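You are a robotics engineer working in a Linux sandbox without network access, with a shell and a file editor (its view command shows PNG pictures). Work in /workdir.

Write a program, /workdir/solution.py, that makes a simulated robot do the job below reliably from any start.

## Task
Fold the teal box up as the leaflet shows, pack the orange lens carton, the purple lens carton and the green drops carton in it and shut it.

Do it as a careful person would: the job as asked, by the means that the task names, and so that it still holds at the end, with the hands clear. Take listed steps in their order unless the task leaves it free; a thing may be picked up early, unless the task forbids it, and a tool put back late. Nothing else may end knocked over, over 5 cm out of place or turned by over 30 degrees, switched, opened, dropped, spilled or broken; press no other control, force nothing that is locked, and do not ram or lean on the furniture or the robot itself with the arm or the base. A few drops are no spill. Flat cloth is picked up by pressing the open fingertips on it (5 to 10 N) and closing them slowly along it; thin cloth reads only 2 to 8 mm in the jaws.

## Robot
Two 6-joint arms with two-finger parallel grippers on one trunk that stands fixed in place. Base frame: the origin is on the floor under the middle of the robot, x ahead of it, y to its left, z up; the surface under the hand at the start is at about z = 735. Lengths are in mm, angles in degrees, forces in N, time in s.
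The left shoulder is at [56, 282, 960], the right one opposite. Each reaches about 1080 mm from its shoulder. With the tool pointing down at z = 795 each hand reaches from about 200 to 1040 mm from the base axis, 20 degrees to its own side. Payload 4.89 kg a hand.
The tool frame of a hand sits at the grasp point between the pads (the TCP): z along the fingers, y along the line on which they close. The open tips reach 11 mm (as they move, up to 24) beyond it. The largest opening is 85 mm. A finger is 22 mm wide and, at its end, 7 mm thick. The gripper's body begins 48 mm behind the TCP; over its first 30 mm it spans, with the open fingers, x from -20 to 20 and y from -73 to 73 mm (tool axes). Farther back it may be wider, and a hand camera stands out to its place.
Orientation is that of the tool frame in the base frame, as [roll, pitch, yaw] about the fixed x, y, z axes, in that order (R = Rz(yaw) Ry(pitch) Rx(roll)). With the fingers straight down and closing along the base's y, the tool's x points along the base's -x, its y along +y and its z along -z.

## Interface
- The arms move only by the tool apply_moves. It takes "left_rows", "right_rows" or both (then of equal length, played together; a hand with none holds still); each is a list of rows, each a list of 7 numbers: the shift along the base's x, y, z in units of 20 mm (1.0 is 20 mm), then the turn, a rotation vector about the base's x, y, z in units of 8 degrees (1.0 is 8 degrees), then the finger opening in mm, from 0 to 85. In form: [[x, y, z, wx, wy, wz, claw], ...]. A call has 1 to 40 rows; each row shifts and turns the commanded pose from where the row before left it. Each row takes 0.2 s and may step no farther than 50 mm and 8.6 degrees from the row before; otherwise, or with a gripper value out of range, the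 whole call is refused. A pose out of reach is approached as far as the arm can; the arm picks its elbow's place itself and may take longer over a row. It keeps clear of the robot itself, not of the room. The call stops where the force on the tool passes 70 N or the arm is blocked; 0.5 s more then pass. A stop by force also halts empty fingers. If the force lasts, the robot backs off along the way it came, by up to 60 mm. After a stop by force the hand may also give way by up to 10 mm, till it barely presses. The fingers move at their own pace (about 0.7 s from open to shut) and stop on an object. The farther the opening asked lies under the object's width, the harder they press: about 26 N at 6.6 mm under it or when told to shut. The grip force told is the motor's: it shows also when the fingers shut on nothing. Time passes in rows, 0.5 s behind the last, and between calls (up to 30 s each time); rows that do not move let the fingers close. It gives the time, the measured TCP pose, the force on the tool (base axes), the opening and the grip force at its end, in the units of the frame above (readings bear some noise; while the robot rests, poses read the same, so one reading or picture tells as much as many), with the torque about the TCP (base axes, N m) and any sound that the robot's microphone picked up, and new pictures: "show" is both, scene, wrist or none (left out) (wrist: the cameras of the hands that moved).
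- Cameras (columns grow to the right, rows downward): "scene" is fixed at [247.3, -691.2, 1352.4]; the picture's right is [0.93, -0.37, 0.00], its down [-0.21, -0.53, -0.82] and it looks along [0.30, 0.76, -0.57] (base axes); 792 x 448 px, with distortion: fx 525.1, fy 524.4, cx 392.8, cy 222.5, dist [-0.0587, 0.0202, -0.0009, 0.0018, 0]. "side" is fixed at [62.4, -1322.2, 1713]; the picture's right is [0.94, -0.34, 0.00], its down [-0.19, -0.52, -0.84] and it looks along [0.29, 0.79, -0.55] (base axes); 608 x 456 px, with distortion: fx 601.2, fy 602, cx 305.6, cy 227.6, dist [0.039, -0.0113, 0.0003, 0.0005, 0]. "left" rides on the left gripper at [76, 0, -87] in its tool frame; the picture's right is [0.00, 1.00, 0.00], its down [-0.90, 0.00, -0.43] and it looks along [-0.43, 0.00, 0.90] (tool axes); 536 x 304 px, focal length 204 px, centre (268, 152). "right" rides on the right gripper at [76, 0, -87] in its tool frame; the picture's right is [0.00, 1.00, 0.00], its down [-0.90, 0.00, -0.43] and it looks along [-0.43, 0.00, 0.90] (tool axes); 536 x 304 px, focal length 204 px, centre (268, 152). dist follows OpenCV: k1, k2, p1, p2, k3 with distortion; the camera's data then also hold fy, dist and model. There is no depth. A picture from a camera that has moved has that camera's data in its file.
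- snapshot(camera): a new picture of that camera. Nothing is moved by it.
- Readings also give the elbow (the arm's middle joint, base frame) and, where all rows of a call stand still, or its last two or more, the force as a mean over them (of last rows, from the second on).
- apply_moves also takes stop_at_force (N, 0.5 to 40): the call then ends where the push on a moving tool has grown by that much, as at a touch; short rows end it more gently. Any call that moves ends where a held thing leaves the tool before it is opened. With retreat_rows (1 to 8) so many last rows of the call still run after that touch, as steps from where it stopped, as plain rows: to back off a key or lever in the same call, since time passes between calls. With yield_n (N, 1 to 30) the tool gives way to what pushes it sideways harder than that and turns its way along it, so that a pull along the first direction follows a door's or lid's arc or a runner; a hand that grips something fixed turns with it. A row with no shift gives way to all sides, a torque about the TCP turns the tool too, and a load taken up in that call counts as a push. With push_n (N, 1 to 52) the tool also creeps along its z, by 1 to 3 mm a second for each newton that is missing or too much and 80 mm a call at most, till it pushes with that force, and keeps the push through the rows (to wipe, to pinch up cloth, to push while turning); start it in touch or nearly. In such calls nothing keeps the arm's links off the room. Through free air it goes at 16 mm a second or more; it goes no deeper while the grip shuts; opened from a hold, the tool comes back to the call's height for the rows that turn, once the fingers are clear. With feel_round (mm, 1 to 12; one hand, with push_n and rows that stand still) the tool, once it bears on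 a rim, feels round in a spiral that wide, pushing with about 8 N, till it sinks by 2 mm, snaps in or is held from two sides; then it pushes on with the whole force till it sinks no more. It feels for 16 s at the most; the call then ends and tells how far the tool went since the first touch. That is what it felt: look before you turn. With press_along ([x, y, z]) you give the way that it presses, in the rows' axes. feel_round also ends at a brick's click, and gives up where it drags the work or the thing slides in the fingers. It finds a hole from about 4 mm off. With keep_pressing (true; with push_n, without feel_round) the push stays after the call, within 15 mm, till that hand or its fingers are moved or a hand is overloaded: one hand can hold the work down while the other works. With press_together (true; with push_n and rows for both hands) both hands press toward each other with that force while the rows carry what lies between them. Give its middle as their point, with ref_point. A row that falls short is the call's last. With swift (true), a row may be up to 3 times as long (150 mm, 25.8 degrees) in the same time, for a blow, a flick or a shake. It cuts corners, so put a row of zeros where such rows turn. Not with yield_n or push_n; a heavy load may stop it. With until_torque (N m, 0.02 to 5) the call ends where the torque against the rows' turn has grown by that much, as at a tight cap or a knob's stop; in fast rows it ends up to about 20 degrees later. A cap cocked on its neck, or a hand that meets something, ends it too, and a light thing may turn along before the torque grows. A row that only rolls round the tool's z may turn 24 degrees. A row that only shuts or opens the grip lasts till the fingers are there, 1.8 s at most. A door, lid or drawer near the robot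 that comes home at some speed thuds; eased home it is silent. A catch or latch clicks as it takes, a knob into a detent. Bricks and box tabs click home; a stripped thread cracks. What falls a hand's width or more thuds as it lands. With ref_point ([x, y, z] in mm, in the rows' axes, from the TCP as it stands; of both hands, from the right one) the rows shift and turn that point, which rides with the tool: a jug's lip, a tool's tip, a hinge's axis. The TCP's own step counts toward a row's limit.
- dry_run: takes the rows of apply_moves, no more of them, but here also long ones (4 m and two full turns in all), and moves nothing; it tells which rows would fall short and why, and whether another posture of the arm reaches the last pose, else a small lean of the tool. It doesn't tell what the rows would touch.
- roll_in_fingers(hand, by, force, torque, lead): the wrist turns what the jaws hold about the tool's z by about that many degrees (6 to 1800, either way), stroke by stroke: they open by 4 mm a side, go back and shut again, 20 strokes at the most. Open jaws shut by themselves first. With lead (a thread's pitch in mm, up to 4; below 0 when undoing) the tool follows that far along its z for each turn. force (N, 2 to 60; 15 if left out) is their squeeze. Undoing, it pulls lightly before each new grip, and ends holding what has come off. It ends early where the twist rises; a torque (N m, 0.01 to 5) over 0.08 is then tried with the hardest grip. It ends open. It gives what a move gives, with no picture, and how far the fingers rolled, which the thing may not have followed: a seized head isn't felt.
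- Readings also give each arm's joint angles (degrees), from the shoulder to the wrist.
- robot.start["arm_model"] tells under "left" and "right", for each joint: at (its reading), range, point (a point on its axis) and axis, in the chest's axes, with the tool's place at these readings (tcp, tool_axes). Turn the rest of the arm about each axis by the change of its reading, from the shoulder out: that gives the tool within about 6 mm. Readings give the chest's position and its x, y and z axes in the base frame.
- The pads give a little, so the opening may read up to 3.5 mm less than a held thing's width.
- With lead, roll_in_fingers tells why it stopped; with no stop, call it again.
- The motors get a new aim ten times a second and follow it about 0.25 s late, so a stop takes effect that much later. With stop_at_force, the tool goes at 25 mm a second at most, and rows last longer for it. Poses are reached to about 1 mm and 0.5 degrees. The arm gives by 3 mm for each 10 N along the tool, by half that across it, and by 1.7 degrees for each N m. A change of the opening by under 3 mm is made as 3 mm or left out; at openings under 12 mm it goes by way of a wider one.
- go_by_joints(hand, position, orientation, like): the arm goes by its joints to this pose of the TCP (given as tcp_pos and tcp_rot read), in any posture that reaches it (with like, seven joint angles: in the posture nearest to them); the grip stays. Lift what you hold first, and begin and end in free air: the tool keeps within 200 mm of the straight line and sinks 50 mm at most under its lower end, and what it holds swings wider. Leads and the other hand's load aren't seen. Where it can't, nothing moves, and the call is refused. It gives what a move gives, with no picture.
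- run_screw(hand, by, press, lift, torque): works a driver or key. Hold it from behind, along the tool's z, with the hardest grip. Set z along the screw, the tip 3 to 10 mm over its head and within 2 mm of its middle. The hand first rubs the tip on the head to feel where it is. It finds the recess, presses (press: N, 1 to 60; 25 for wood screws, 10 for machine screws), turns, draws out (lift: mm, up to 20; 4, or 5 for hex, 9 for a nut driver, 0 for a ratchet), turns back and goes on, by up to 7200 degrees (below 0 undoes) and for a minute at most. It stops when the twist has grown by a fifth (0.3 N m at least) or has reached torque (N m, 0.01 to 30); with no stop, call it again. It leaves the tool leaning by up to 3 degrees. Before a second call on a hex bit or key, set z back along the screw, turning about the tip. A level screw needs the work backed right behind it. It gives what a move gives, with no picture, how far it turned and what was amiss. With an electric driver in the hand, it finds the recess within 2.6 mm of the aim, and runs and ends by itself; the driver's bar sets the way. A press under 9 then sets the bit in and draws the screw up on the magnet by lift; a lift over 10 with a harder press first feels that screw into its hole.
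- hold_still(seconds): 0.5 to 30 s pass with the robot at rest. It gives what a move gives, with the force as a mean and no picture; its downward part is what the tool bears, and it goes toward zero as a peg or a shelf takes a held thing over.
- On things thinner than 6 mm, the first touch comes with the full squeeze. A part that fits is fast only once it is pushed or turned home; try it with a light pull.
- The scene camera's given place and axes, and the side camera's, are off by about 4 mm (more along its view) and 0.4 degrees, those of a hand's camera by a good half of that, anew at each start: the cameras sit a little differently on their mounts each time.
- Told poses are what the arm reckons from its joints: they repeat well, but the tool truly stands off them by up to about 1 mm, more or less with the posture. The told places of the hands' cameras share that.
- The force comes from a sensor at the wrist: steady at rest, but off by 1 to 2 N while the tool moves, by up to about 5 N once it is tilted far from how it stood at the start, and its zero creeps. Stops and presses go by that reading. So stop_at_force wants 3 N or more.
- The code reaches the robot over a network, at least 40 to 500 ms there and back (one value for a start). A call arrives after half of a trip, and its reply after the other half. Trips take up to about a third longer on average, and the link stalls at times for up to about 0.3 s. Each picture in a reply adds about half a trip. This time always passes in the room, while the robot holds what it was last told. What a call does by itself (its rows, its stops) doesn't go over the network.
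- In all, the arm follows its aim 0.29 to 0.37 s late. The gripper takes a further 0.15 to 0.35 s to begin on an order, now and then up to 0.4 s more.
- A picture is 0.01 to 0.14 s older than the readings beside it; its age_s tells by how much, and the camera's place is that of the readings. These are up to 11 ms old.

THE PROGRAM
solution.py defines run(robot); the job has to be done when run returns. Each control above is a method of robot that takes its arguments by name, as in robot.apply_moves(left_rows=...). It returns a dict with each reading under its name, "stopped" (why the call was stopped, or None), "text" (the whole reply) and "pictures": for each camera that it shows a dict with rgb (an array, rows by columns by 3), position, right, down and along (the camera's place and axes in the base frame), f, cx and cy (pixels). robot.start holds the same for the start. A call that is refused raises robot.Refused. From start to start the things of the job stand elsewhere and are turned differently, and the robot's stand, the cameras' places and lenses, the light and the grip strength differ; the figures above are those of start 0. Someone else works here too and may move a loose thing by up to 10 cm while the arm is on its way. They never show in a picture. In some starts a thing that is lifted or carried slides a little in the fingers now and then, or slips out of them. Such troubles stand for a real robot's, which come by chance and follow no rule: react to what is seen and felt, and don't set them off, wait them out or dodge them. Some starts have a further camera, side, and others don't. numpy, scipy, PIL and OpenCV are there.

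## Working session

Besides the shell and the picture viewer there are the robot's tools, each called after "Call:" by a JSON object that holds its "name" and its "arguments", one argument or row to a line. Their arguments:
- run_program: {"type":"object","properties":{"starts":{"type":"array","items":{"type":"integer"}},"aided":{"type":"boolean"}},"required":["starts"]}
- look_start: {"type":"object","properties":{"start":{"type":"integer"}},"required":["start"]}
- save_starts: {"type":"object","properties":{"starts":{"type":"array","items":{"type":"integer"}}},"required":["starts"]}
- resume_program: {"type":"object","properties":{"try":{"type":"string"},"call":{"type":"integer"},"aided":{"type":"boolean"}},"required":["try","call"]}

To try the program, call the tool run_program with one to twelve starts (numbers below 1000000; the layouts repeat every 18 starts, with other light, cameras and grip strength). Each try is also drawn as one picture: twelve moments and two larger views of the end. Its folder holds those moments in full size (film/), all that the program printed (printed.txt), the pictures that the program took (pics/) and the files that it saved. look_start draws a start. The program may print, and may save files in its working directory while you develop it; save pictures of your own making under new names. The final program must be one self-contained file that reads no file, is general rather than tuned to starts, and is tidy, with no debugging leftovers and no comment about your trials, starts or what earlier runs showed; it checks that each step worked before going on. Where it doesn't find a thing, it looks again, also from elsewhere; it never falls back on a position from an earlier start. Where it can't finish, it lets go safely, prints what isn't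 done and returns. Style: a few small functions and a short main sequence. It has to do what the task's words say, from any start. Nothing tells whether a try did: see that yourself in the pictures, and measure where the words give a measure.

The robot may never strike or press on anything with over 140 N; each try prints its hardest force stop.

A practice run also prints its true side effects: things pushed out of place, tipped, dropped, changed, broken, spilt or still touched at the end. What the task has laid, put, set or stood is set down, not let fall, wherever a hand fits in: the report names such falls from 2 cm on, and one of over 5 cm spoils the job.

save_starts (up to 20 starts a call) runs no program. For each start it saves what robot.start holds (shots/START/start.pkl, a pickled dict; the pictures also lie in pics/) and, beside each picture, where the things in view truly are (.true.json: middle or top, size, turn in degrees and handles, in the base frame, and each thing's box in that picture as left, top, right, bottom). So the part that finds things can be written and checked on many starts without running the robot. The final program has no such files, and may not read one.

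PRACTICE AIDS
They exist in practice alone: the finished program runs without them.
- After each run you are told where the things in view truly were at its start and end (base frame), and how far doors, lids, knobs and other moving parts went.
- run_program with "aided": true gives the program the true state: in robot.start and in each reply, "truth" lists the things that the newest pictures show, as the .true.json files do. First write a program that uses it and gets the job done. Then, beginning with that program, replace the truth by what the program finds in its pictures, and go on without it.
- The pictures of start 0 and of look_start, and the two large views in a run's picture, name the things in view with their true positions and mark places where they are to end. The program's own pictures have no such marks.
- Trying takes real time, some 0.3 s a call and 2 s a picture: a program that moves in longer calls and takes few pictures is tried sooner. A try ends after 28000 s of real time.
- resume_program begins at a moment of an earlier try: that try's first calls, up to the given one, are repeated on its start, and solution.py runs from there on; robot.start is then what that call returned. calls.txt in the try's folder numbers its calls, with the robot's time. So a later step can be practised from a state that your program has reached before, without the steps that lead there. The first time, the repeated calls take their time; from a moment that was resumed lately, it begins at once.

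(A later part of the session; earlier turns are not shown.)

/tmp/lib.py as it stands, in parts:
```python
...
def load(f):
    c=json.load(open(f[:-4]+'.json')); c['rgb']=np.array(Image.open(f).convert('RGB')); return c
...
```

Call:
{"name": "run_program", "arguments": {
  "starts": [3,5,7,9,11,14,16,17],
  "aided": true
}}

```text
start 3: the program ran to its end; ended at 1578 s after 508 calls; force stops 0; side effects: none; picture: runs/058_start3/film.png
truly, at the start (base frame, mm): teal box middle [398.0, 132.0, 736.0], turned -25.0 degrees; orange lens carton middle [508.0, -350.0, 744.0], turned -9.0 degrees; teal box inside top [398.0, 133.0, 738.0], turned -25.0 degrees; purple lens carton middle [551.0, -198.0, 744.0], turned -6.0 degrees; green drops carton middle [312.0, -253.0, 744.0], turned -93.0 degrees; box leaflet middle [754.0, 122.0, 868.0], turned -86.0 degrees; teal box right side middle [491.0, 89.0, 736.0], turned to -0.0 degrees (shut 90.0, open 0.0); teal box right back ear middle [536.0, 186.0, 736.0], turned to 0.0 degrees (shut 90.0, open 0.0); teal box right front ear middle [447.0, -9.0, 736.0], turned to -0.0 degrees (shut 90.0, open 0.0); teal box back wall middle [443.0, 230.0, 736.0], turned to -0.0 degrees (shut 90.0, open 0.0); teal box right lid wing middle [571.0, 288.0, 736.0], turned to 0.0 degrees (shut 90.0, open 0.0); teal box front wall middle [353.0, 33.0, 736.0], turned to -0.0 degrees (shut 90.0, open 0.0); teal box lid middle [485.0, 324.0, 736.0], turned to 0.0 degrees (shut 90.0, open 0.0); teal box wall top middle [340.0, 6.0, 736.0], turned to -0.0 degrees (shut 90.0, open 0.0); teal box inner wall middle [328.0, -21.0, 736.0], turned to -0.0 degrees (shut 90.0, open 0.0); teal box left side middle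 [304.0, 174.0, 736.0], turned to -0.0 degrees (shut 90.0, open 0.0)
truly, at the end (base frame, mm): teal box middle [415.0, -31.0, 736.0], turned 1.0 degrees; orange lens carton middle [458.0, -48.0, 747.0], turned 89.0 degrees; teal box inside top [415.0, -29.0, 738.0], turned 1.0 degrees; purple lens carton middle [398.0, -48.0, 747.0], turned -90.0 degrees; green drops carton middle [415.0, 25.0, 747.0], turned 1.0 degrees; box leaflet middle [754.0, 122.0, 868.0], turned -86.0 degrees; teal box wall top middle [416.0, -109.0, 789.0], turned to 92.9 degrees (shut 90.0, open 0.0); teal box right front ear middle [464.0, -108.0, 763.0], turned to 89.6 degrees (shut 90.0, open 0.0); teal box front wall middle [416.0, -112.0, 763.0], turned to 89.5 degrees (shut 90.0, open 0.0); teal box lid flap middle [416.0, -101.0, 766.0], turned to 86.9 degrees (shut 90.0, open 0.0); teal box inner wall middle [416.0, -105.0, 763.0], turned to 86.4 degrees (shut 90.0, open 0.0); teal box right back ear middle [462.0, 48.0, 763.0], turned to 89.5 degrees (shut 90.0, open 0.0); teal box right lid wing middle [487.0, -26.0, 768.0], turned to 90.4 degrees (shut 90.0, open 0.0); teal box right side middle [492.0, -30.0, 763.0], turned to 89.6 degrees (shut 90.0, open 0.0); teal box left front ear middle [369.0, -110.0, 763.0], turned to 89.6 degrees (shut 90.0, open 0.0); teal box lid middle [415.0, -23.0, 789.0], turned to 92.8 degrees (shut 90.0, open 0.0)
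truly, parts that move: teal box right side turns from 90 (shut) to 0 (open) degrees: -0 at the start, -0 to 146.2 on the way, 89.6 at the end; teal box right back ear turns from 90 (shut) to 0 (open) degrees: 0 at the start, -27.1 to 150.8 on the way, 89.5 at the end; teal box right front ear turns from 90 (shut) to 0 (open) degrees: -0 at the start, -27.1 to 151 on the way, 89.6 at the end; teal box back wall turns from 90 (shut) to 0 (open) degrees: -0 at the start, -1.5 to 90.5 on the way, 87.7 at the end; teal box right lid wing turns from 90 (shut) to 0 (open) degrees: 0 at the start, 0 to 160.8 on the way, 90.4 at the end; teal box front wall turns from 90 (shut) to 0 (open) degrees: -0 at the start, -0 to 90.5 on the way, 89.5 at the end; teal box lid turns from 90 (shut) to 0 (open) degrees: 0 at the start, -0.5 to 92.8 on the way, 92.8 at the end; teal box wall top turns from 90 (shut) to 0 (open) degrees: -0 at the start, -0.1 to 94.9 on the way, 92.9 at the end
Could not pack the cartons: the green drops carton slipped
Could not pack the cartons: the orange lens carton slipped
Could not pack the cartons: the purple lens carton slipped
done

start 5: the program ran to its end; ended at 1287 s after 444 calls; force stops 0; side effects: none; picture: runs/058_start5/film.png
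truly, at the start (base frame, mm): teal box middle [606.0, 109.0, 736.0], turned -9.0 degrees; orange lens carton middle [530.0, -340.0, 744.0], turned -175.0 degrees; teal box inside top [606.0, 111.0, 738.0], turned -9.0 degrees; purple lens carton middle [346.0, -192.0, 744.0], turned 86.0 degrees; green drops carton middle [446.0, -219.0, 744.0], turned 165.0 degrees; teal box back wall middle [622.0, 216.0, 736.0], turned to -0.0 degrees (shut 90.0, open 0.0); teal box left back ear middle [520.0, 231.0, 736.0], turned to 0.0 degrees (shut 90.0, open 0.0); teal box left side middle [504.0, 124.0, 736.0], turned to -0.0 degrees (shut 90.0, open 0.0); teal box right back ear middle [723.0, 200.0, 736.0], turned to 0.0 degrees (shut 90.0, open 0.0); teal box lid middle [637.0, 318.0, 736.0], turned to 0.0 degrees (shut 90.0, open 0.0); teal box right side middle [708.0, 94.0, 736.0], turned to -0.0 degrees (shut 90.0, open 0.0); teal box left lid wing middle [546.0, 335.0, 736.0], turned to 0.0 degrees (shut 90.0, open 0.0); teal box right lid wing middle [729.0, 308.0, 736.0], turned to 0.0 degrees (shut 90.0, open 0.0); teal box front wall middle [590.0, 2.0, 736.0], turned to -0.0 degrees (shut 90.0, open 0.0); teal box left front ear middle [488.0, 18.0, 736.0], turned to -0.0 degrees (shut 90.0, open 0.0); teal box wall top middle [585.0, -28.0, 736.0], turned to -0.0 degrees (shut 90.0, open 0.0)
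truly, at the end (base frame, mm): teal box middle [500.0, -26.0, 736.0], turned -1.0 degrees; orange lens carton middle [541.0, -46.0, 747.0], turned 87.0 degrees; teal box inside top [500.0, -25.0, 738.0], turned -1.0 degrees; purple lens carton middle [481.0, -44.0, 747.0], turned -92.0 degrees; green drops carton middle [502.0, 25.0, 747.0], turned -1.0 degrees; teal box wall top middle [498.0, -105.0, 789.0], turned to 90.8 degrees (shut 90.0, open 0.0); teal box right front ear middle [545.0, -106.0, 763.0], turned to 89.6 degrees (shut 90.0, open 0.0); teal box front wall middle [498.0, -108.0, 763.0], turned to 89.5 degrees (shut 90.0, open 0.0); teal box lid flap middle [498.0, -97.0, 767.0], turned to 87.3 degrees (shut 90.0, open 0.0); teal box inner wall middle [498.0, -101.0, 763.0], turned to 88.5 degrees (shut 90.0, open 0.0); teal box left front ear middle [451.0, -104.0, 763.0], turned to 89.6 degrees (shut 90.0, open 0.0); teal box right back ear middle [549.0, 51.0, 763.0], turned to 89.5 degrees (shut 90.0, open 0.0); teal box back wall middle [501.0, 56.0, 763.0], turned to 87.6 degrees (shut 90.0, open 0.0); teal box lid middle [500.0, -19.0, 789.0], turned to 92.4 degrees (shut 90.0, open 0.0); teal box right lid wing middle [572.0, -24.0, 769.0], turned to 90.2 degrees (shut 90.0, open 0.0); teal box right side middle [576.0, -28.0, 763.0], turned to 89.3 degrees (shut 90.0, open 0.0)
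truly, parts that move: teal box back wall turns from 90 (shut) to 0 (open) degrees: -0 at the start, -1 to 90.4 on the way, 87.6 at the end; teal box left back ear turns from 90 (shut) to 0 (open) degrees: 0 at the start, -23.4 to 151.4 on the way, 89.4 at the end; teal box left side turns from 90 (shut) to 0 (open) degrees: -0 at the start, -0 to 145.1 on the way, 89.3 at the end; teal box right back ear turns from 90 (shut) to 0 (open) degrees: 0 at the start, -25.9 to 150.3 on the way, 89.5 at the end; teal box lid turns from 90 (shut) to 0 (open) degrees: 0 at the start, -0.9 to 92.4 on the way, 92.4 at the end; teal box right side turns from 90 (shut) to 0 (open) degrees: -0 at the start, -0 to 145.8 on the way, 89.3 at the end; teal box left lid wing turns from 90 (shut) to 0 (open) degrees: 0 at the start, 0 to 160.5 on the way, 93.8 at the end; teal box right lid wing turns from 90 (shut) to 0 (open) degrees: 0 at the start, 0 to 162.1 on the way, 90.2 at the end
Could not pack the cartons: the orange lens carton slipped
Could not pack the cartons: the purple lens carton slipped
done

start 7: the program ran to its end; ended at 1257 s after 432 calls; force stops 0; side effects: none; picture: runs/058_start7/film.png
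truly, at the start (base frame, mm): teal box middle [463.0, 311.0, 736.0], turned -36.0 degrees; orange lens carton middle [362.0, -137.0, 744.0], turned 171.0 degrees; teal box inside top [464.0, 312.0, 738.0], turned -36.0 degrees; purple lens carton middle [380.0, -44.0, 744.0], turned -19.0 degrees; green drops carton middle [532.0, -165.0, 744.0], turned -131.0 degrees; teal box right back ear middle [609.0, 338.0, 736.0], turned to 0.0 degrees (shut 90.0, open 0.0); teal box back wall middle [526.0, 399.0, 736.0], turned to -0.0 degrees (shut 90.0, open 0.0); teal box right lid wing middle [663.0, 432.0, 736.0], turned to 0.0 degrees (shut 90.0, open 0.0); teal box right side middle [547.0, 251.0, 736.0], turned to -0.0 degrees (shut 90.0, open 0.0); teal box lid middle [586.0, 483.0, 736.0], turned to 0.0 degrees (shut 90.0, open 0.0); teal box left back ear middle [442.0, 458.0, 736.0], turned to 0.0 degrees (shut 90.0, open 0.0); teal box left lid wing middle [513.0, 539.0, 736.0], turned to 0.0 degrees (shut 90.0, open 0.0); teal box left side middle [379.0, 371.0, 736.0], turned to -0.0 degrees (shut 90.0, open 0.0); teal box right front ear middle [484.0, 164.0, 736.0], turned to -0.0 degrees (shut 90.0, open 0.0); teal box lid flap middle [643.0, 563.0, 736.0], turned to 0.0 degrees (shut 90.0, open 0.0); box leaflet middle [829.0, 178.0, 868.0], turned -78.0 degrees
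truly, at the end (base frame, mm): teal box middle [470.0, -26.0, 736.0], turned 0.0 degrees; orange lens carton middle [512.0, -45.0, 747.0], turned 89.0 degrees; teal box inside top [470.0, -24.0, 738.0], turned 0.0 degrees; purple lens carton middle [452.0, -44.0, 747.0], turned 90.0 degrees; green drops carton middle [468.0, 28.0, 747.0], turned -180.0 degrees; teal box wall top middle [471.0, -105.0, 789.0], turned to 92.9 degrees (shut 90.0, open 0.0); teal box right front ear middle [518.0, -104.0, 763.0], turned to 89.6 degrees (shut 90.0, open 0.0); box leaflet middle [829.0, 178.0, 868.0], turned -78.0 degrees; teal box front wall middle [471.0, -108.0, 763.0], turned to 89.5 degrees (shut 90.0, open 0.0); teal box lid flap middle [470.0, -96.0, 767.0], turned to 87.0 degrees (shut 90.0, open 0.0); teal box inner wall middle [471.0, -101.0, 763.0], turned to 86.4 degrees (shut 90.0, open 0.0); teal box left front ear middle [423.0, -105.0, 763.0], turned to 89.6 degrees (shut 90.0, open 0.0); teal box right back ear middle [517.0, 53.0, 763.0], turned to 89.5 degrees (shut 90.0, open 0.0); teal box back wall middle [469.0, 57.0, 763.0], turned to 87.6 degrees (shut 90.0, open 0.0); teal box right lid wing middle [542.0, -22.0, 769.0], turned to 90.0 degrees (shut 90.0, open 0.0); teal box lid middle [470.0, -19.0, 789.0], turned to 92.7 degrees (shut 90.0, open 0.0)
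truly, parts that move: teal box right back ear turns from 90 (shut) to 0 (open) degrees: 0 at the start, -24.9 to 151.1 on the way, 89.5 at the end; teal box back wall turns from 90 (shut) to 0 (open) degrees: -0 at the start, -1.3 to 90.5 on the way, 87.6 at the end; teal box right lid wing turns from 90 (shut) to 0 (open) degrees: 0 at the start, 0 to 160.3 on the way, 90 at the end; teal box right side turns from 90 (shut) to 0 (open) degrees: -0 at the start, -0 to 145.4 on the way, 89.6 at the end; teal box lid turns from 90 (shut) to 0 (open) degrees: 0 at the start, -0.6 to 92.7 on the way, 92.7 at the end; teal box left back ear turns from 90 (shut) to 0 (open) degrees: 0 at the start, -32.6 to 150.8 on the way, 89.5 at the end; teal box left lid wing turns from 90 (shut) to 0 (open) degrees: 0 at the start, 0 to 161.2 on the way, 94.2 at the end; teal box left side turns from 90 (shut) to 0 (open) degrees: -0 at the start, -0 to 148.3 on the way, 89.6 at the end
Could not pack the cartons: the green drops carton slipped
Could not pack the cartons: the orange lens carton slipped
done

start 9: the program ran to its end; ended at 1374 s after 467 calls; force stops 0; side effects: none; picture: runs/058_start9/film.png
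truly, at the start (base frame, mm): teal box middle [460.0, 81.0, 736.0], turned -21.0 degrees; orange lens carton middle [416.0, -291.0, 744.0], turned 68.0 degrees; teal box inside top [460.0, 83.0, 738.0], turned -21.0 degrees; purple lens carton middle [543.0, -221.0, 744.0], turned -90.0 degrees; green drops carton middle [640.0, -127.0, 744.0], turned -50.0 degrees; teal box right back ear middle [594.0, 145.0, 736.0], turned to 0.0 degrees (shut 90.0, open 0.0); teal box back wall middle [498.0, 182.0, 736.0], turned to -0.0 degrees (shut 90.0, open 0.0); teal box right side middle [556.0, 45.0, 736.0], turned to -0.0 degrees (shut 90.0, open 0.0); teal box right lid wing middle [622.0, 249.0, 736.0], turned to 0.0 degrees (shut 90.0, open 0.0); teal box lid middle [534.0, 279.0, 736.0], turned to 0.0 degrees (shut 90.0, open 0.0); teal box left back ear middle [401.0, 218.0, 736.0], turned to 0.0 degrees (shut 90.0, open 0.0); teal box left side middle [363.0, 117.0, 736.0], turned to -0.0 degrees (shut 90.0, open 0.0); teal box left lid wing middle [449.0, 314.0, 736.0], turned to 0.0 degrees (shut 90.0, open 0.0); teal box right front ear middle [518.0, -56.0, 736.0], turned to -0.0 degrees (shut 90.0, open 0.0); teal box front wall middle [422.0, -20.0, 736.0], turned to -0.0 degrees (shut 90.0, open 0.0); box leaflet middle [835.0, 227.0, 868.0], turned -103.0 degrees
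truly, at the end (base frame, mm): teal box middle [445.0, -14.0, 736.0], turned 3.0 degrees; orange lens carton middle [489.0, -31.0, 747.0], turned -88.0 degrees; teal box inside top [445.0, -12.0, 738.0], turned 3.0 degrees; purple lens carton middle [429.0, -33.0, 747.0], turned 93.0 degrees; green drops carton middle [441.0, 39.0, 747.0], turned 3.0 degrees; box leaflet middle [826.0, 255.0, 868.0], turned -107.0 degrees; teal box wall top middle [450.0, -92.0, 789.0], turned to 93.0 degrees (shut 90.0, open 0.0); teal box right front ear middle [496.0, -89.0, 762.0], turned to 89.6 degrees (shut 90.0, open 0.0); teal box front wall middle [450.0, -96.0, 763.0], turned to 89.5 degrees (shut 90.0, open 0.0); teal box lid flap middle [450.0, -84.0, 767.0], turned to 87.3 degrees (shut 90.0, open 0.0); teal box inner wall middle [450.0, -88.0, 763.0], turned to 86.2 degrees (shut 90.0, open 0.0); teal box right back ear middle [487.0, 67.0, 762.0], turned to 89.5 degrees (shut 90.0, open 0.0); teal box back wall middle [440.0, 69.0, 763.0], turned to 87.6 degrees (shut 90.0, open 0.0); teal box left front ear middle [403.0, -95.0, 763.0], turned to 89.6 degrees (shut 90.0, open 0.0); teal box right lid wing middle [517.0, -6.0, 769.0], turned to 90.4 degrees (shut 90.0, open 0.0); teal box right side middle [521.0, -9.0, 763.0], turned to 91.3 degrees (shut 90.0, open 0.0)
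truly, parts that move: teal box right back ear turns from 90 (shut) to 0 (open) degrees: 0 at the start, -20.7 to 150.3 on the way, 89.5 at the end; teal box back wall turns from 90 (shut) to 0 (open) degrees: -0 at the start, -1.1 to 90.5 on the way, 87.6 at the end; teal box right side turns from 90 (shut) to 0 (open) degrees: -0 at the start, -0 to 143.8 on the way, 91.3 at the end; teal box right lid wing turns from 90 (shut) to 0 (open) degrees: 0 at the start, 0 to 158 on the way, 90.4 at the end; teal box lid turns from 90 (shut) to 0 (open) degrees: 0 at the start, -0.7 to 92.4 on the way, 92.4 at the end; teal box left back ear turns from 90 (shut) to 0 (open) degrees: 0 at the start, -19.2 to 151.9 on the way, 89.5 at the end; teal box left side turns from 90 (shut) to 0 (open) degrees: -0 at the start, -0 to 143.4 on the way, 89.6 at the end; teal box left lid wing turns from 90 (shut) to 0 (open) degrees: 0 at the start, 0 to 160.2 on the way, 93.6 at the end
Could not pack the cartons: the green drops carton slipped
Could not pack the cartons: the orange lens carton slipped
done

start 11: the program ran to its end; ended at 1359 s after 468 calls; force stops 0; side effects: none; picture: runs/058_start11/film.png
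truly, at the start (base frame, mm): teal box middle [584.0, 203.0, 736.0], turned 10.0 degrees; orange lens carton middle [371.0, -185.0, 744.0], turned 57.0 degrees; teal box inside top [584.0, 205.0, 738.0], turned 10.0 degrees; purple lens carton middle [605.0, -129.0, 744.0], turned 116.0 degrees; green drops carton middle [376.0, 121.0, 744.0], turned 166.0 degrees; teal box right back ear middle [668.0, 326.0, 736.0], turned to 0.0 degrees (shut 90.0, open 0.0); teal box back wall middle [566.0, 310.0, 736.0], turned to -0.0 degrees (shut 90.0, open 0.0); teal box right lid wing middle [639.0, 430.0, 736.0], turned to 0.0 degrees (shut 90.0, open 0.0); teal box right side middle [686.0, 220.0, 736.0], turned to -0.0 degrees (shut 90.0, open 0.0); teal box lid middle [549.0, 411.0, 736.0], turned to 0.0 degrees (shut 90.0, open 0.0); box leaflet middle [874.0, 193.0, 868.0], turned -87.0 degrees; teal box left back ear middle [464.0, 292.0, 736.0], turned to 0.0 degrees (shut 90.0, open 0.0); teal box left lid wing middle [457.0, 399.0, 736.0], turned to 0.0 degrees (shut 90.0, open 0.0); teal box left side middle [482.0, 186.0, 736.0], turned to -0.0 degrees (shut 90.0, open 0.0); teal box right front ear middle [703.0, 114.0, 736.0], turned to -0.0 degrees (shut 90.0, open 0.0); teal box lid flap middle [532.0, 508.0, 736.0], turned to 0.0 degrees (shut 90.0, open 0.0)
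truly, at the end (base frame, mm): teal box middle [504.0, -29.0, 736.0], turned 0.0 degrees; orange lens carton middle [549.0, -48.0, 747.0], turned -92.0 degrees; teal box inside top [504.0, -28.0, 738.0], turned 0.0 degrees; purple lens carton middle [487.0, -47.0, 747.0], turned -91.0 degrees; green drops carton middle [505.0, 23.0, 747.0], turned 179.0 degrees; teal box wall top middle [504.0, -108.0, 789.0], turned to 93.3 degrees (shut 90.0, open 0.0); teal box right front ear middle [551.0, -108.0, 763.0], turned to 89.6 degrees (shut 90.0, open 0.0); teal box front wall middle [503.0, -111.0, 763.0], turned to 89.5 degrees (shut 90.0, open 0.0); teal box lid flap middle [504.0, -100.0, 767.0], turned to 87.0 degrees (shut 90.0, open 0.0); teal box inner wall middle [504.0, -104.0, 763.0], turned to 85.9 degrees (shut 90.0, open 0.0); teal box left front ear middle [456.0, -108.0, 763.0], turned to 89.6 degrees (shut 90.0, open 0.0); teal box right back ear middle [552.0, 49.0, 763.0], turned to 89.5 degrees (shut 90.0, open 0.0); box leaflet middle [874.0, 193.0, 868.0], turned -87.0 degrees; teal box back wall middle [504.0, 53.0, 763.0], turned to 87.6 degrees (shut 90.0, open 0.0); teal box lid middle [504.0, -22.0, 789.0], turned to 92.7 degrees (shut 90.0, open 0.0); teal box right lid wing middle [576.0, -26.0, 769.0], turned to 90.2 degrees (shut 90.0, open 0.0)
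truly, parts that move: teal box right back ear turns from 90 (shut) to 0 (open) degrees: 0 at the start, -24.1 to 151.5 on the way, 89.5 at the end; teal box back wall turns from 90 (shut) to 0 (open) degrees: -0 at the start, -1.7 to 90.5 on the way, 87.6 at the end; teal box right lid wing turns from 90 (shut) to 0 (open) degrees: 0 at the start, 0 to 160.2 on the way, 90.2 at the end; teal box right side turns from 90 (shut) to 0 (open) degrees: -0 at the start, -0 to 145.1 on the way, 89.6 at the end; teal box lid turns from 90 (shut) to 0 (open) degrees: 0 at the start, -0.8 to 92.7 on the way, 92.7 at the end; teal box left back ear turns from 90 (shut) to 0 (open) degrees: 0 at the start, -23.9 to 151.2 on the way, 89.5 at the end; teal box left lid wing turns from 90 (shut) to 0 (open) degrees: 0 at the start, 0 to 160.4 on the way, 93.8 at the end; teal box left side turns from 90 (shut) to 0 (open) degrees: -0 at the start, -0 to 145 on the way, 89.6 at the end
Could not pack the cartons: the orange lens carton slipped
Could not pack the cartons: the purple lens carton slipped
done

start 14: the program ran to its end; ended at 1381 s after 470 calls; force stops 0; side effects: none; picture: runs/058_start14/film.png
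truly, at the start (base frame, mm): teal box middle [473.0, 245.0, 736.0], turned 26.0 degrees; orange lens carton middle [368.0, -80.0, 744.0], turned 67.0 degrees; teal box inside top [472.0, 247.0, 738.0], turned 26.0 degrees; purple lens carton middle [488.0, -85.0, 744.0], turned 157.0 degrees; green drops carton middle [676.0, -17.0, 744.0], turned -12.0 degrees; teal box right back ear middle [519.0, 387.0, 736.0], turned to 0.0 degrees (shut 90.0, open 0.0); teal box back wall middle [426.0, 343.0, 736.0], turned to -0.0 degrees (shut 90.0, open 0.0); teal box right side middle [566.0, 290.0, 736.0], turned to -0.0 degrees (shut 90.0, open 0.0); teal box right lid wing middle [462.0, 479.0, 736.0], turned to 0.0 degrees (shut 90.0, open 0.0); teal box lid middle [381.0, 435.0, 736.0], turned to -0.0 degrees (shut 90.0, open 0.0); teal box left back ear middle [333.0, 297.0, 736.0], turned to 0.0 degrees (shut 90.0, open 0.0); teal box right front ear middle [613.0, 194.0, 736.0], turned to -0.0 degrees (shut 90.0, open 0.0); teal box left lid wing middle [296.0, 398.0, 736.0], turned to 0.0 degrees (shut 90.0, open 0.0); teal box left side middle [380.0, 200.0, 736.0], turned to -0.0 degrees (shut 90.0, open 0.0); teal box lid flap middle [338.0, 524.0, 736.0], turned to 0.0 degrees (shut 90.0, open 0.0); box leaflet middle [807.0, 337.0, 868.0], turned -94.0 degrees
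truly, at the end (base frame, mm): teal box middle [486.0, -23.0, 736.0], turned -2.0 degrees; orange lens carton middle [527.0, -44.0, 747.0], turned -94.0 degrees; teal box inside top [486.0, -22.0, 738.0], turned -2.0 degrees; purple lens carton middle [467.0, -40.0, 747.0], turned 88.0 degrees; green drops carton middle [487.0, 30.0, 747.0], turned 178.0 degrees; box leaflet middle [807.0, 337.0, 868.0], turned -94.0 degrees; teal box wall top middle [484.0, -102.0, 789.0], turned to 93.4 degrees (shut 90.0, open 0.0); teal box right front ear middle [531.0, -103.0, 763.0], turned to 89.6 degrees (shut 90.0, open 0.0); teal box front wall middle [484.0, -105.0, 763.0], turned to 89.5 degrees (shut 90.0, open 0.0); teal box lid flap middle [484.0, -94.0, 767.0], turned to 87.3 degrees (shut 90.0, open 0.0); teal box inner wall middle [484.0, -98.0, 763.0], turned to 85.9 degrees (shut 90.0, open 0.0); teal box left front ear middle [436.0, -100.0, 763.0], turned to 89.6 degrees (shut 90.0, open 0.0); teal box right back ear middle [536.0, 54.0, 763.0], turned to 89.5 degrees (shut 90.0, open 0.0); teal box back wall middle [489.0, 59.0, 763.0], turned to 87.6 degrees (shut 90.0, open 0.0); teal box lid middle [486.0, -16.0, 789.0], turned to 92.4 degrees (shut 90.0, open 0.0); teal box right lid wing middle [558.0, -22.0, 769.0], turned to 89.9 degrees (shut 90.0, open 0.0)
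truly, parts that move: teal box right back ear turns from 90 (shut) to 0 (open) degrees: 0 at the start, -25.6 to 150.4 on the way, 89.5 at the end; teal box back wall turns from 90 (shut) to 0 (open) degrees: -0 at the start, -2.9 to 90.5 on the way, 87.6 at the end; teal box right side turns from 90 (shut) to 0 (open) degrees: -0 at the start, -0 to 145.6 on the way, 89.6 at the end; teal box right lid wing turns from 90 (shut) to 0 (open) degrees: 0 at the start, 0 to 159.3 on the way, 89.9 at the end; teal box lid turns from 90 (shut) to 0 (open) degrees: -0 at the start, -0.5 to 92.4 on the way, 92.4 at the end; teal box left back ear turns from 90 (shut) to 0 (open) degrees: 0 at the start, -25 to 151.6 on the way, 89.5 at the end; teal box right front ear turns from 90 (shut) to 0 (open) degrees: -0 at the start, -25.7 to 150.7 on the way, 89.6 at the end; teal box left lid wing turns from 90 (shut) to 0 (open) degrees: 0 at the start, 0 to 160.9 on the way, 94 at the end
Could not pack the cartons: the orange lens carton slipped
Could not pack the cartons: the purple lens carton slipped
done

start 16: the program ran to its end; ended at 1196 s after 422 calls; force stops 0; side effects: none; picture: runs/058_start16/film.png
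truly, at the start (base frame, mm): teal box middle [455.0, 111.0, 736.0], turned 35.0 degrees; orange lens carton middle [367.0, -117.0, 744.0], turned 65.0 degrees; teal box inside top [454.0, 112.0, 738.0], turned 35.0 degrees; purple lens carton middle [496.0, -182.0, 744.0], turned 40.0 degrees; green drops carton middle [694.0, -64.0, 744.0], turned 176.0 degrees; box leaflet middle [873.0, 238.0, 868.0], turned -107.0 degrees; teal box right side middle [539.0, 170.0, 736.0], turned to -0.0 degrees (shut 90.0, open 0.0); teal box right back ear middle [477.0, 258.0, 736.0], turned to 0.0 degrees (shut 90.0, open 0.0); teal box right front ear middle [601.0, 82.0, 736.0], turned to -0.0 degrees (shut 90.0, open 0.0); teal box right lid wing middle [407.0, 340.0, 736.0], turned to 0.0 degrees (shut 90.0, open 0.0); teal box left front ear middle [432.0, -36.0, 736.0], turned to -0.0 degrees (shut 90.0, open 0.0); teal box inner wall middle [551.0, -26.0, 736.0], turned to -0.0 degrees (shut 90.0, open 0.0); teal box back wall middle [392.0, 200.0, 736.0], turned to -0.0 degrees (shut 90.0, open 0.0); teal box wall top middle [534.0, -2.0, 736.0], turned to -0.0 degrees (shut 90.0, open 0.0); teal box front wall middle [517.0, 22.0, 736.0], turned to -0.0 degrees (shut 90.0, open 0.0)
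truly, at the end (base frame, mm): teal box middle [503.0, -28.0, 736.0], turned 3.0 degrees; orange lens carton middle [545.0, -45.0, 747.0], turned -89.0 degrees; teal box inside top [502.0, -27.0, 738.0], turned 3.0 degrees; purple lens carton middle [485.0, -46.0, 747.0], turned 93.0 degrees; green drops carton middle [499.0, 24.0, 747.0], turned -177.0 degrees; teal box wall top middle [506.0, -107.0, 789.0], turned to 90.9 degrees (shut 90.0, open 0.0); teal box right front ear middle [554.0, -104.0, 763.0], turned to 89.6 degrees (shut 90.0, open 0.0); teal box front wall middle [507.0, -110.0, 763.0], turned to 89.5 degrees (shut 90.0, open 0.0); teal box lid flap middle [506.0, -98.0, 768.0], turned to 87.4 degrees (shut 90.0, open 0.0); teal box inner wall middle [506.0, -103.0, 763.0], turned to 88.3 degrees (shut 90.0, open 0.0); teal box left front ear middle [459.0, -109.0, 763.0], turned to 89.6 degrees (shut 90.0, open 0.0); box leaflet middle [873.0, 238.0, 868.0], turned -107.0 degrees; teal box right back ear middle [546.0, 52.0, 763.0], turned to 89.4 degrees (shut 90.0, open 0.0); teal box back wall middle [499.0, 54.0, 763.0], turned to 87.6 degrees (shut 90.0, open 0.0); teal box lid middle [502.0, -21.0, 790.0], turned to 92.3 degrees (shut 90.0, open 0.0); teal box right lid wing middle [574.0, -21.0, 769.0], turned to 90.5 degrees (shut 90.0, open 0.0)
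truly, parts that move: teal box right side turns from 90 (shut) to 0 (open) degrees: -0 at the start, -0 to 143.4 on the way, 89.3 at the end; teal box right back ear turns from 90 (shut) to 0 (open) degrees: 0 at the start, -19.5 to 150.6 on the way, 89.4 at the end; teal box right front ear turns from 90 (shut) to 0 (open) degrees: -0 at the start, -19.5 to 150.5 on the way, 89.6 at the end; teal box right lid wing turns from 90 (shut) to 0 (open) degrees: 0 at the start, 0 to 160 on the way, 90.5 at the end; teal box left front ear turns from 90 (shut) to 0 (open) degrees: -0 at the start, -19.7 to 151.4 on the way, 89.6 at the end; teal box inner wall turns from 90 (shut) to 0 (open) degrees: -0 at the start, -0 to 124 on the way, 88.3 at the end; teal box back wall turns from 90 (shut) to 0 (open) degrees: -0 at the start, -1.1 to 90.5 on the way, 87.6 at the end; teal box wall top turns from 90 (shut) to 0 (open) degrees: -0 at the start, -0.1 to 92.7 on the way, 90.9 at the end
Could not pack the cartons: the green drops carton slipped
Could not pack the cartons: the orange lens carton slipped
done

start 17: the program ran to its end; ended at 1400 s after 456 calls; force stops 0; side effects: lenses left was dropped, not set down; picture: runs/058_start17/film.png
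truly, at the start (base frame, mm): teal box middle [743.0, 220.0, 736.0], turned -174.0 degrees; orange lens carton middle [625.0, -198.0, 744.0], turned 32.0 degrees; teal box inside top [743.0, 218.0, 738.0], turned -174.0 degrees; purple lens carton middle [807.0, -258.0, 744.0], turned -165.0 degrees; green drops carton middle [599.0, -75.0, 744.0], turned -170.0 degrees; teal box right side middle [641.0, 209.0, 736.0], turned to -0.0 degrees (shut 90.0, open 0.0); teal box right back ear middle [652.0, 102.0, 736.0], turned to 0.0 degrees (shut 90.0, open 0.0); teal box right front ear middle [629.0, 316.0, 736.0], turned to -0.0 degrees (shut 90.0, open 0.0); teal box lid flap middle [776.0, -88.0, 736.0], turned to 0.0 degrees (shut 90.0, open 0.0); teal box back wall middle [755.0, 112.0, 736.0], turned to -0.0 degrees (shut 90.0, open 0.0); teal box right lid wing middle [674.0, -3.0, 736.0], turned to 0.0 degrees (shut 90.0, open 0.0); teal box front wall middle [732.0, 328.0, 736.0], turned to -0.0 degrees (shut 90.0, open 0.0); teal box wall top middle [729.0, 358.0, 736.0], turned to -0.0 degrees (shut 90.0, open 0.0); teal box inner wall middle [726.0, 387.0, 736.0], turned to -0.0 degrees (shut 90.0, open 0.0); teal box lid middle [765.0, 10.0, 736.0], turned to 0.0 degrees (shut 90.0, open 0.0); teal box left side middle [846.0, 231.0, 736.0], turned to -0.0 degrees (shut 90.0, open 0.0)
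truly, at the end (base frame, mm): teal box middle [700.0, 66.0, 736.0], turned 180.0 degrees; orange lens carton middle [695.0, -20.0, 784.0], turned 99.0 degrees; teal box inside top [700.0, 64.0, 738.0], turned 180.0 degrees; purple lens carton middle [781.0, -424.0, 744.0], turned -90.0 degrees; green drops carton middle [699.0, 13.0, 747.0], turned 0.0 degrees; teal box lid flap middle [700.0, -194.0, 865.0], turned to 53.4 degrees (shut 90.0, open 0.0)
truly, parts that move: teal box right side turns from 90 (shut) to 0 (open) degrees: -0 at the start, -0 to 143.8 on the way, 89.2 at the end; teal box right back ear turns from 90 (shut) to 0 (open) degrees: 0 at the start, -20.4 to 150.6 on the way, 88.9 at the end; teal box right front ear turns from 90 (shut) to 0 (open) degrees: -0 at the start, -20.4 to 150.9 on the way, 89.6 at the end; teal box lid flap turns from 90 (shut) to 0 (open) degrees: 0 at the start, 0 to 98.3 on the way, 53.4 at the end; teal box back wall turns from 90 (shut) to 0 (open) degrees: -0 at the start, -1.5 to 85.5 on the way, 31.7 at the end; teal box right lid wing turns from 90 (shut) to 0 (open) degrees: 0 at the start, 0 to 159.5 on the way, 89.7 at the end; teal box front wall turns from 90 (shut) to 0 (open) degrees: -0 at the start, -0 to 90.6 on the way, 89.5 at the end; teal box wall top turns from 90 (shut) to 0 (open) degrees: -0 at the start, -0 to 91.1 on the way, 89.4 at the end
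Could not pack the cartons: the green drops carton slipped
Could not pack the cartons: the orange lens carton slipped
Could not pack the cartons: it is out of reach
Could not pack the cartons: it is out of reach
Could not pack the cartons: it is out of reach
Not done: pack the cartons
```

```bash
cd /workdir; grep -n "###" runs/058_start17/log.txt | cut -c1-150; awk '/### DROP orange/{f=1} f' runs/058_start17/log.txt | grep -v "fit_box\|SNAP\|survey\|carton [gop] " | sed -n 1,32p | cut -c1-260; grep -n "out of reach" runs/058_start17/log.txt | cut -c1-50,100-260
```

```text
353:### DROP green drops carton [  7.8 -18.4]
357:### Could not pack the cartons: the green drops carton slipped
464:### DROP orange lens carton [ 21.6 101.1]
468:### Could not pack the cartons: the orange lens carton slipped
494:### Could not pack the cartons: it is out of reach
528:### Could not pack the cartons: it is out of reach
560:### Could not pack the cartons: it is out of reach
565:### Not done: pack the cartons
### DROP orange lens carton [ 21.6 101.1]
383 t1106 travel<carry:790 r[ 11.8 -15.5  76.1] F[1.7 0.2 0.3] g47.5 e0.5  heard: thud
### Could not pack the cartons: the orange lens carton slipped
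385 t1109 travel<rest:556 l[ 260.7 -458.   259.8] F[ 0.3 -0.4  0.1] g85.2 e0.3 
386 t1111 grip<withdraw:627 r[ 11.8 -15.6  77.2] F[1.7 0.1 0.1] g53.5 e0.0 
387 t1112 withdraw:628 r[ 11.9 -15.7 137.7] F[ 1.3 -0.1  0. ] g53.5 e0.5 
388 t1118 travel<rest:556 r[260.3 592.1 260.1] F[ 1.4 -0.2 -0.1] g85.2 e0.6 
396 t1159 travel<rest:556 r[248.4 591.6 260.7] F[ 1.1 -0.5  0.4] g85.2 e0.9 
397 t1162 travel<retrieve:883 l[-24.5 115.6 181. ] F[ 1.  -1.2 -0.3] g85.2 e0.5 
399 t1165 travel<retrieve:883 l[-68.9  54.5 140.3] F[ 1.  -1.1 -0.1] g85.2 e0.9 
401 t1167 travel<retrieve:883 l[-21.3  -3.4 106.6] F[ 1.  -0.7  0.1] g85.2 e0.9 
      find_tilted [695.  -19.9 782.1] yaw 99 tilt 42 pitch -8 13.2s
      choose_grip [702.2   0.  791.1] fingers [-66.   -2.2 -75.1] w44 clear -0.4 0.2s
403 t1184 travel<set_aside:832 l[-27.5  52.8 130. ] F[ 1.  -1.2 -0.1] g54.0 e25.0  left hand out of reach, approached as far as the arm can: row 13 (row 13: joint 3 at its end (1 is at the shoulder); short by 4.0 mm and 6.0 degrees)
404 t1186 travel<set_aside:832 l[-25.7  52.9 129.1] F[ 0.8 -0.9  0.3] g54.0 e24.3  left hand out of reach, approached as far as the arm can: row 1 (row 1: joint 3 at its end (1 is at the shoulder); short by 7.0 mm and 6.0 degrees)
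### Could not pack the cartons: it is out of reach
405 t1187 grip<withdraw:627 l[-26.2  52.8 130.2] F[ 0.8 -1.   0. ] g60.0 e0.2 
406 t1188 withdraw:628 l[-27.2  52.1 132.2] F[ 0.6 -1.   0.2] g60.0 e57.8  left hand out of reach, approached as far as the arm can: row 1 (row 1: joint 3 at its end (1 is at the shoulder); short by 10.0 mm and 0.0 degrees)
407 t1194 travel<rest:556 l[ 274.  -458.6  260.8] F[ 0.7  0.  -0.1] g85.2 e0.8 
408 t1195 travel<rest:556 r[249.3 590.7 259.6] F[ 1.2 -0.1  0.3] g85.2 e0.8 
419 t1265 travel<rest:556 r[255.9 585.5 259.9] F[ 1.  -0.2  0.7] g85.2 e0.4 
420 t1269 travel<retrieve:883 l[-20.7 140.1 227.1] F[ 1.  -0.8  0.1] g85.2 e52.1  left hand out of reach, approached as far as the arm can: row 15 (row 15: joint 3 at its end (1 is at the shoulder); short by 12.0 mm and 0.0 degrees)
421 t1270 travel<retrieve:883 l[-20.9 142.2 226.3] F[ 0.6 -1.3  0.1] g85.2 e50.0  left hand out of reach, approached as far as the arm can: row 1 (row 1: joint 3 at its end (1 is at the shoulder); short by 24.0 mm and 1.0 degrees)
423 t1271 travel<retrieve:883 l[-23.3 140.7 224. ] F[ 1.  -1.   0.2] g85.2 e71.1  left hand out of reach, approached as far as the arm can: row 2 (row 2: joint 3 at its end (1 is at the shoulder); short by 33.0 mm and 1.0 degrees)
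424 t1272 travel<retrieve:883 l[-26.1 139.1 221. ] F[ 1.2 -1.   0.1] g85.2 e66.9  left hand out of reach, approached as far as the arm can: row 1 (row 1: joint 3 at its end (1 is at the shoulder); short by 32.0 mm and 1.0 degrees)
426 t1274 travel<retrieve:883 l[-38.9  67.5 150.4] F[ 0.6 -0.6  0.5] g85.2 e0.3 
      find_tilted [695.1 -20.  782.8] yaw 99 tilt 43 pitch -9 5.3s
      choose_grip [710.  -49.1 798.9] fingers [-66.3  -1.3 -74.8] w44 clear -0.3 0.2s
428 t1283 travel<set_aside:832 l[-39.8 100.6 177.5] F[ 0.8 -1.1 -0.1] g54.0 e32.3  left hand out of reach, approached as far as the arm can: row 11 (row 11: joint 3 at its end (1 is at the shoulder); short by 2.0 mm and 4.0 degrees)
429 t1284 travel<set_aside:832 l[-38.5  99.8 176.4] F[ 0.4 -1.1  0.2] g54.0 e31.6  left hand out of reach, approached as far as the arm can: row 1 (row 1: joint 3 at its end (1 is at the shoulder); short by 5.0 mm and 6.0 degrees)
### Could not pack the cartons: it is out of reach
430 t1286 grip<withdraw:627 l[-39.   99.6 177.6] F[ 0.5 -1.2  0.2] g60.0 e0.0 
492:403 t1184 travel<set_aside:832 l[-27.5  52.8 1t of reach, approached as far as the arm can: row 13 (row 13: joint 3 at its end (1 is at the shoulder); short by 4.0 mm and 6.0 degrees)
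493:404 t1186 travel<set_aside:832 l[-25.7  52.9 1t of reach, approached as far as the arm can: row 1 (row 1: joint 3 at its end (1 is at the shoulder); short by 7.0 mm and 6.0 degrees)
494:### Could not pack the cartons: it is out of r
496:406 t1188 withdraw:628 l[-27.2  52.1 132.2] F[ch, approached as far as the arm can: row 1 (row 1: joint 3 at its end (1 is at the shoulder); short by 10.0 mm and 0.0 degrees)
516:420 t1269 travel<retrieve:883 l[-20.7 140.1 22 of reach, approached as far as the arm can: row 15 (row 15: joint 3 at its end (1 is at the shoulder); short by 12.0 mm and 0.0 degrees)
517:421 t1270 travel<retrieve:883 l[-20.9 142.2 22 of reach, approached as far as the arm can: row 1 (row 1: joint 3 at its end (1 is at the shoulder); short by 24.0 mm and 1.0 degrees)
519:423 t1271 travel<retrieve:883 l[-23.3 140.7 22 of reach, approached as far as the arm can: row 2 (row 2: joint 3 at its end (1 is at the shoulder); short by 33.0 mm and 1.0 degrees)
520:424 t1272 travel<retrieve:883 l[-26.1 139.1 22 of reach, approached as far as the arm can: row 1 (row 1: joint 3 at its end (1 is at the shoulder); short by 32.0 mm and 1.0 degrees)
526:428 t1283 travel<set_aside:832 l[-39.8 100.6 1t of reach, approached as far as the arm can: row 11 (row 11: joint 3 at its end (1 is at the shoulder); short by 2.0 mm and 4.0 degrees)
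527:429 t1284 travel<set_aside:832 l[-38.5  99.8 1t of reach, approached as far as the arm can: row 1 (row 1: joint 3 at its end (1 is at the shoulder); short by 5.0 mm and 6.0 degrees)
528:### Could not pack the cartons: it is out of r
530:431 t1287 withdraw:628 l[-40.1  98.2 183.8] F[ch, approached as far as the arm can: row 1 (row 1: joint 3 at its end (1 is at the shoulder); short by 9.0 mm and 0.0 degrees)
558:451 t1389 travel<set_aside:832 l[-35.1  88.5 1t of reach, approached as far as the arm can: row 12 (row 12: joint 3 at its end (1 is at the shoulder); short by 7.0 mm and 7.0 degrees)
559:452 t1390 travel<set_aside:832 l[-34.   88.7 1t of reach, approached as far as the arm can: row 1 (row 1: joint 3 at its end (1 is at the shoulder); short by 5.0 mm and 6.0 degrees)
560:### Could not pack the cartons: it is out of r
562:454 t1393 withdraw:628 l[-36.2  86.1 172.2] F[ch, approached as far as the arm can: row 1 (row 1: joint 3 at its end (1 is at the shoulder); short by 9.0 mm and 0.0 degrees)
```

View /workdir/runs/058_start9/film.png

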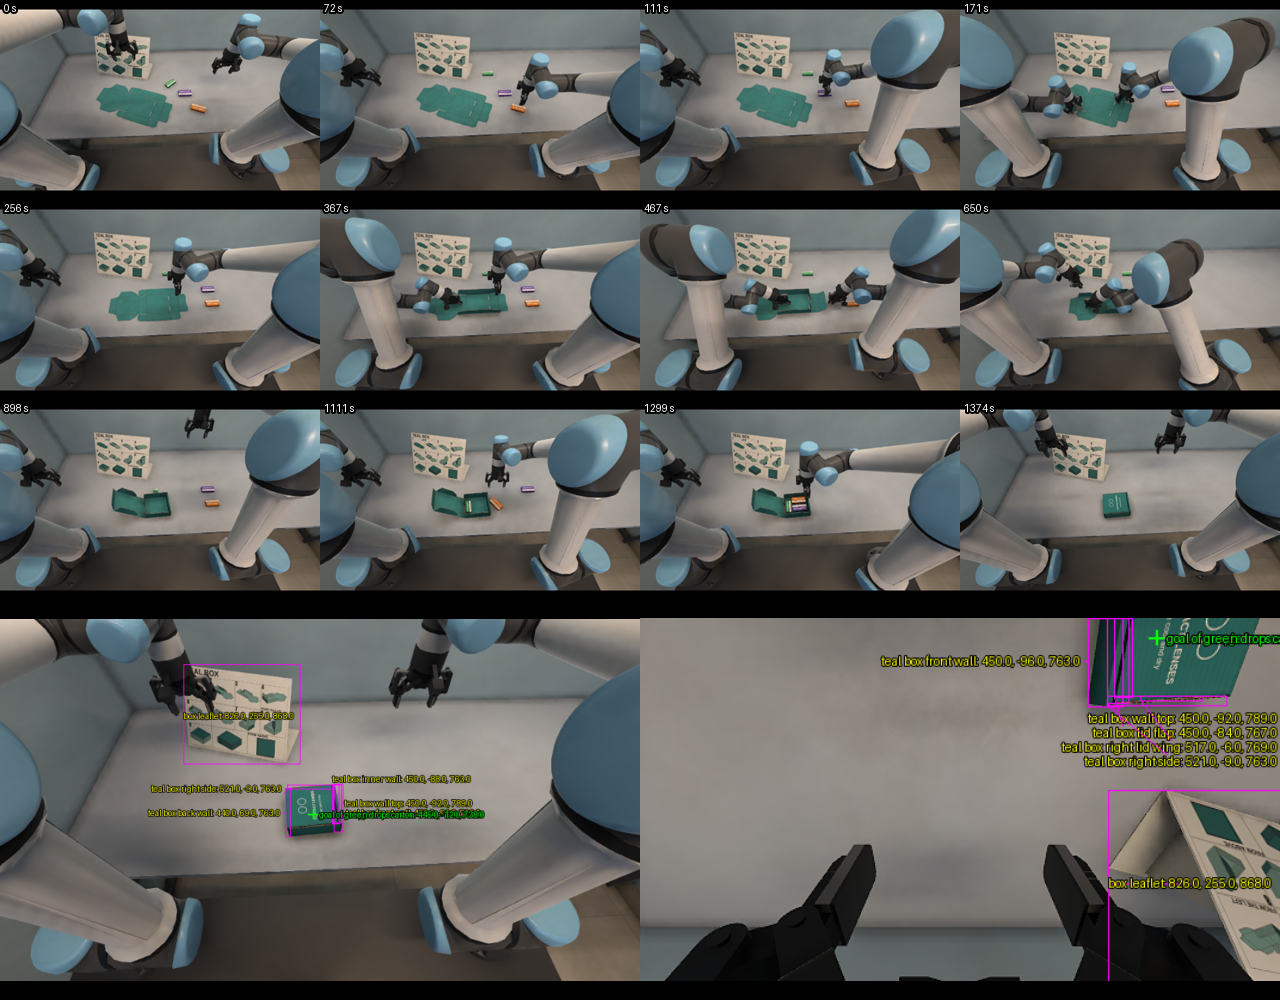

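```bash
cd /workdir; grep -n "choose_parking\|DROP\|===== 12" runs/058_start9/log.txt | cut -c1-120; awk '/===== 12/{f=1} f' runs/058_start9/log.txt | grep -v "fit_box\|SNAP\|survey\|carton [gop] " | sed -n 6,16p | cut -c1-200; python3 - <<'E'
import json,glob
last=None
for f in sorted(glob.glob('runs/058_start9/pics/*.true.json')+glob.glob('runs/058_start9/film/*.true.json')):
    t=json.load(open(f)); items=t if isinstance(t,list) else t.get('things',t)
    for it in items:
        if 'leaflet' in it['name'] and it['centre']!=last: last=it['centre']; print(f,it)
E
ls runs/058_start9/film runs/058_start9/pics | head -30 | tr '\n' ' '; grep -l leaflet shots/9/pics/*.true.json | head -1 | xargs python3 -c "
import json,sys
t=json.load(open(sys.argv[1]));print([i for i in t if 'leaflet' in i['name']])"
```

```text
13:      choose_parking [ 745. -110.   90.] 0.0s
28:      choose_parking [ 450. -390.   90.] 0.0s
53:      choose_parking [ 570. -390.   90.] 0.0s
325:===== 12 pack the cartons state 273
344:### DROP green drops carton [99.7 -2.3]
377:      choose_parking [745. -80.  90.] 0.0s
438:### DROP orange lens carton [   1.9 -137.7]
468:      choose_parking [ 745. -100.   90.] 0.0s
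      still_to_pack ['g', 'o', 'p'] 4.9s
281 t828 travel<rest:556 l[-24.6 550.9 260.1] F[ 0.1  1.9 -0.6] g85.2 e0.1  head pan, tilt: [-2.8, 55.5]
282 t831 travel<pick:763 r[272.9 -95.  109.3] F[ 0.3  0.9 -0.9] g84.8 e0.8  head pan, tilt: [-2.8, 55.5]
284 t834 close_on:748 r[265.7 -94.4  37.3] F[ 0.1 -0.1  0. ] g54.0 e1.0  head pan, tilt: [-2.8, 55.5]
285 t836 touch<close_on:749 r[265.6 -94.6   7.4] F[0.1 0.9 0.3] g54.0 e0.9  head pan, tilt: [-2.8, 55.5]
286 t839 grip<close_on:750 r[265.6 -94.6   4.5] F[-0.1  0.9  0.5] g35.6/12 e0.9  head pan, tilt: [-2.8, 55.5]
### DROP green drops carton [99.7 -2.3]
287 t844 travel<carry:790 r[ 0.  53.1 75.8] F[-0.2  1.4  0.4] g40.0 e0.1  head pan, tilt: [-2.8, 55.5]
### Could not pack the cartons: the green drops carton slipped
289 t848 travel<rest:556 l[-24.7 550.8 260.1] F[ 1.   2.5 -0.6] g85.2 e0.2  head pan, tilt: [-2.8, 55.5]
290 t850 grip<withdraw:627 r[ 0.1 53.1 76.8] F[-0.2  1.3  0.2] g46.0 e0.0  head pan, tilt: [-2.8, 55.5]
runs/058_start9/film: 00_0s.png 01_72s.png 02_111s.png 03_171s.png 04_256s.png 05_367s.png 06_467s.png 07_650s.png 08_898s.png 09_1111s.png 10_1299s.png 11_1374s.png  runs/058_start9/pics: 000_left.json 000_left.png 000_right.json 000_right.png 000_scene.json 000_scene.png 000_side.json 000_side.png 003_left.json 003_left.png 004_right.json 004_right.png 007_left.json 007_left.png 008_right.json Traceback (most recent call last):
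  File "<string>", line 3, in <module>
    t=json.load(open(sys.argv[1]));print([i for i in t if 'leaflet' in i['name']])
                                                                       ~^^^^^^^^
TypeError: string indices must be integers, not 'str'
```

```bash
cd /workdir; python3 - <<'E'
import json,glob,cv2,numpy as np
for f in glob.glob('shots/9/pics/*.true.json')[:4]:
    t=json.load(open(f)); items=t if isinstance(t,list) else t.get('things',t)
    x=[i for i in items if 'leaflet' in i['name']]
    if x: print(x); break
fs=sorted(glob.glob('runs/058_start9/film/*.png'))
ims=[cv2.imread(f) for f in fs]; print(ims[0].shape)
h,w=ims[0].shape[:2]
crop=[cv2.resize(i[int(h*.08):int(h*.48),int(w*.24):int(w*.60)],None,fx=420/(w*.36),fy=420/(w*.36)) for i in ims]
for c,f in zip(crop,fs):
    cv2.putText(c,f.split('/')[-1],(4,16),0,0.5,(0,255,255),1)
    for x in range(0,420,60): cv2.line(c,(x,0),(x,8),(0,0,255))
cv2.imwrite('v/leaf.png',np.vstack([np.hstack([crop[k] for k in (0,1,4)]),np.hstack([crop[k] for k in (6,8,9)])]))
E
```

```text
[{'name': 'box leaflet', 'centre': [835.0, 227.0, 868.0], 'size': [420.0, 193.0, 265.0], 'yaw': -103.0, 'tilt': 0, 'foot_top_z': [735.0, 1000.0], 'box': [385, 101, 614, 355]}]
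(400, 640, 3)
```

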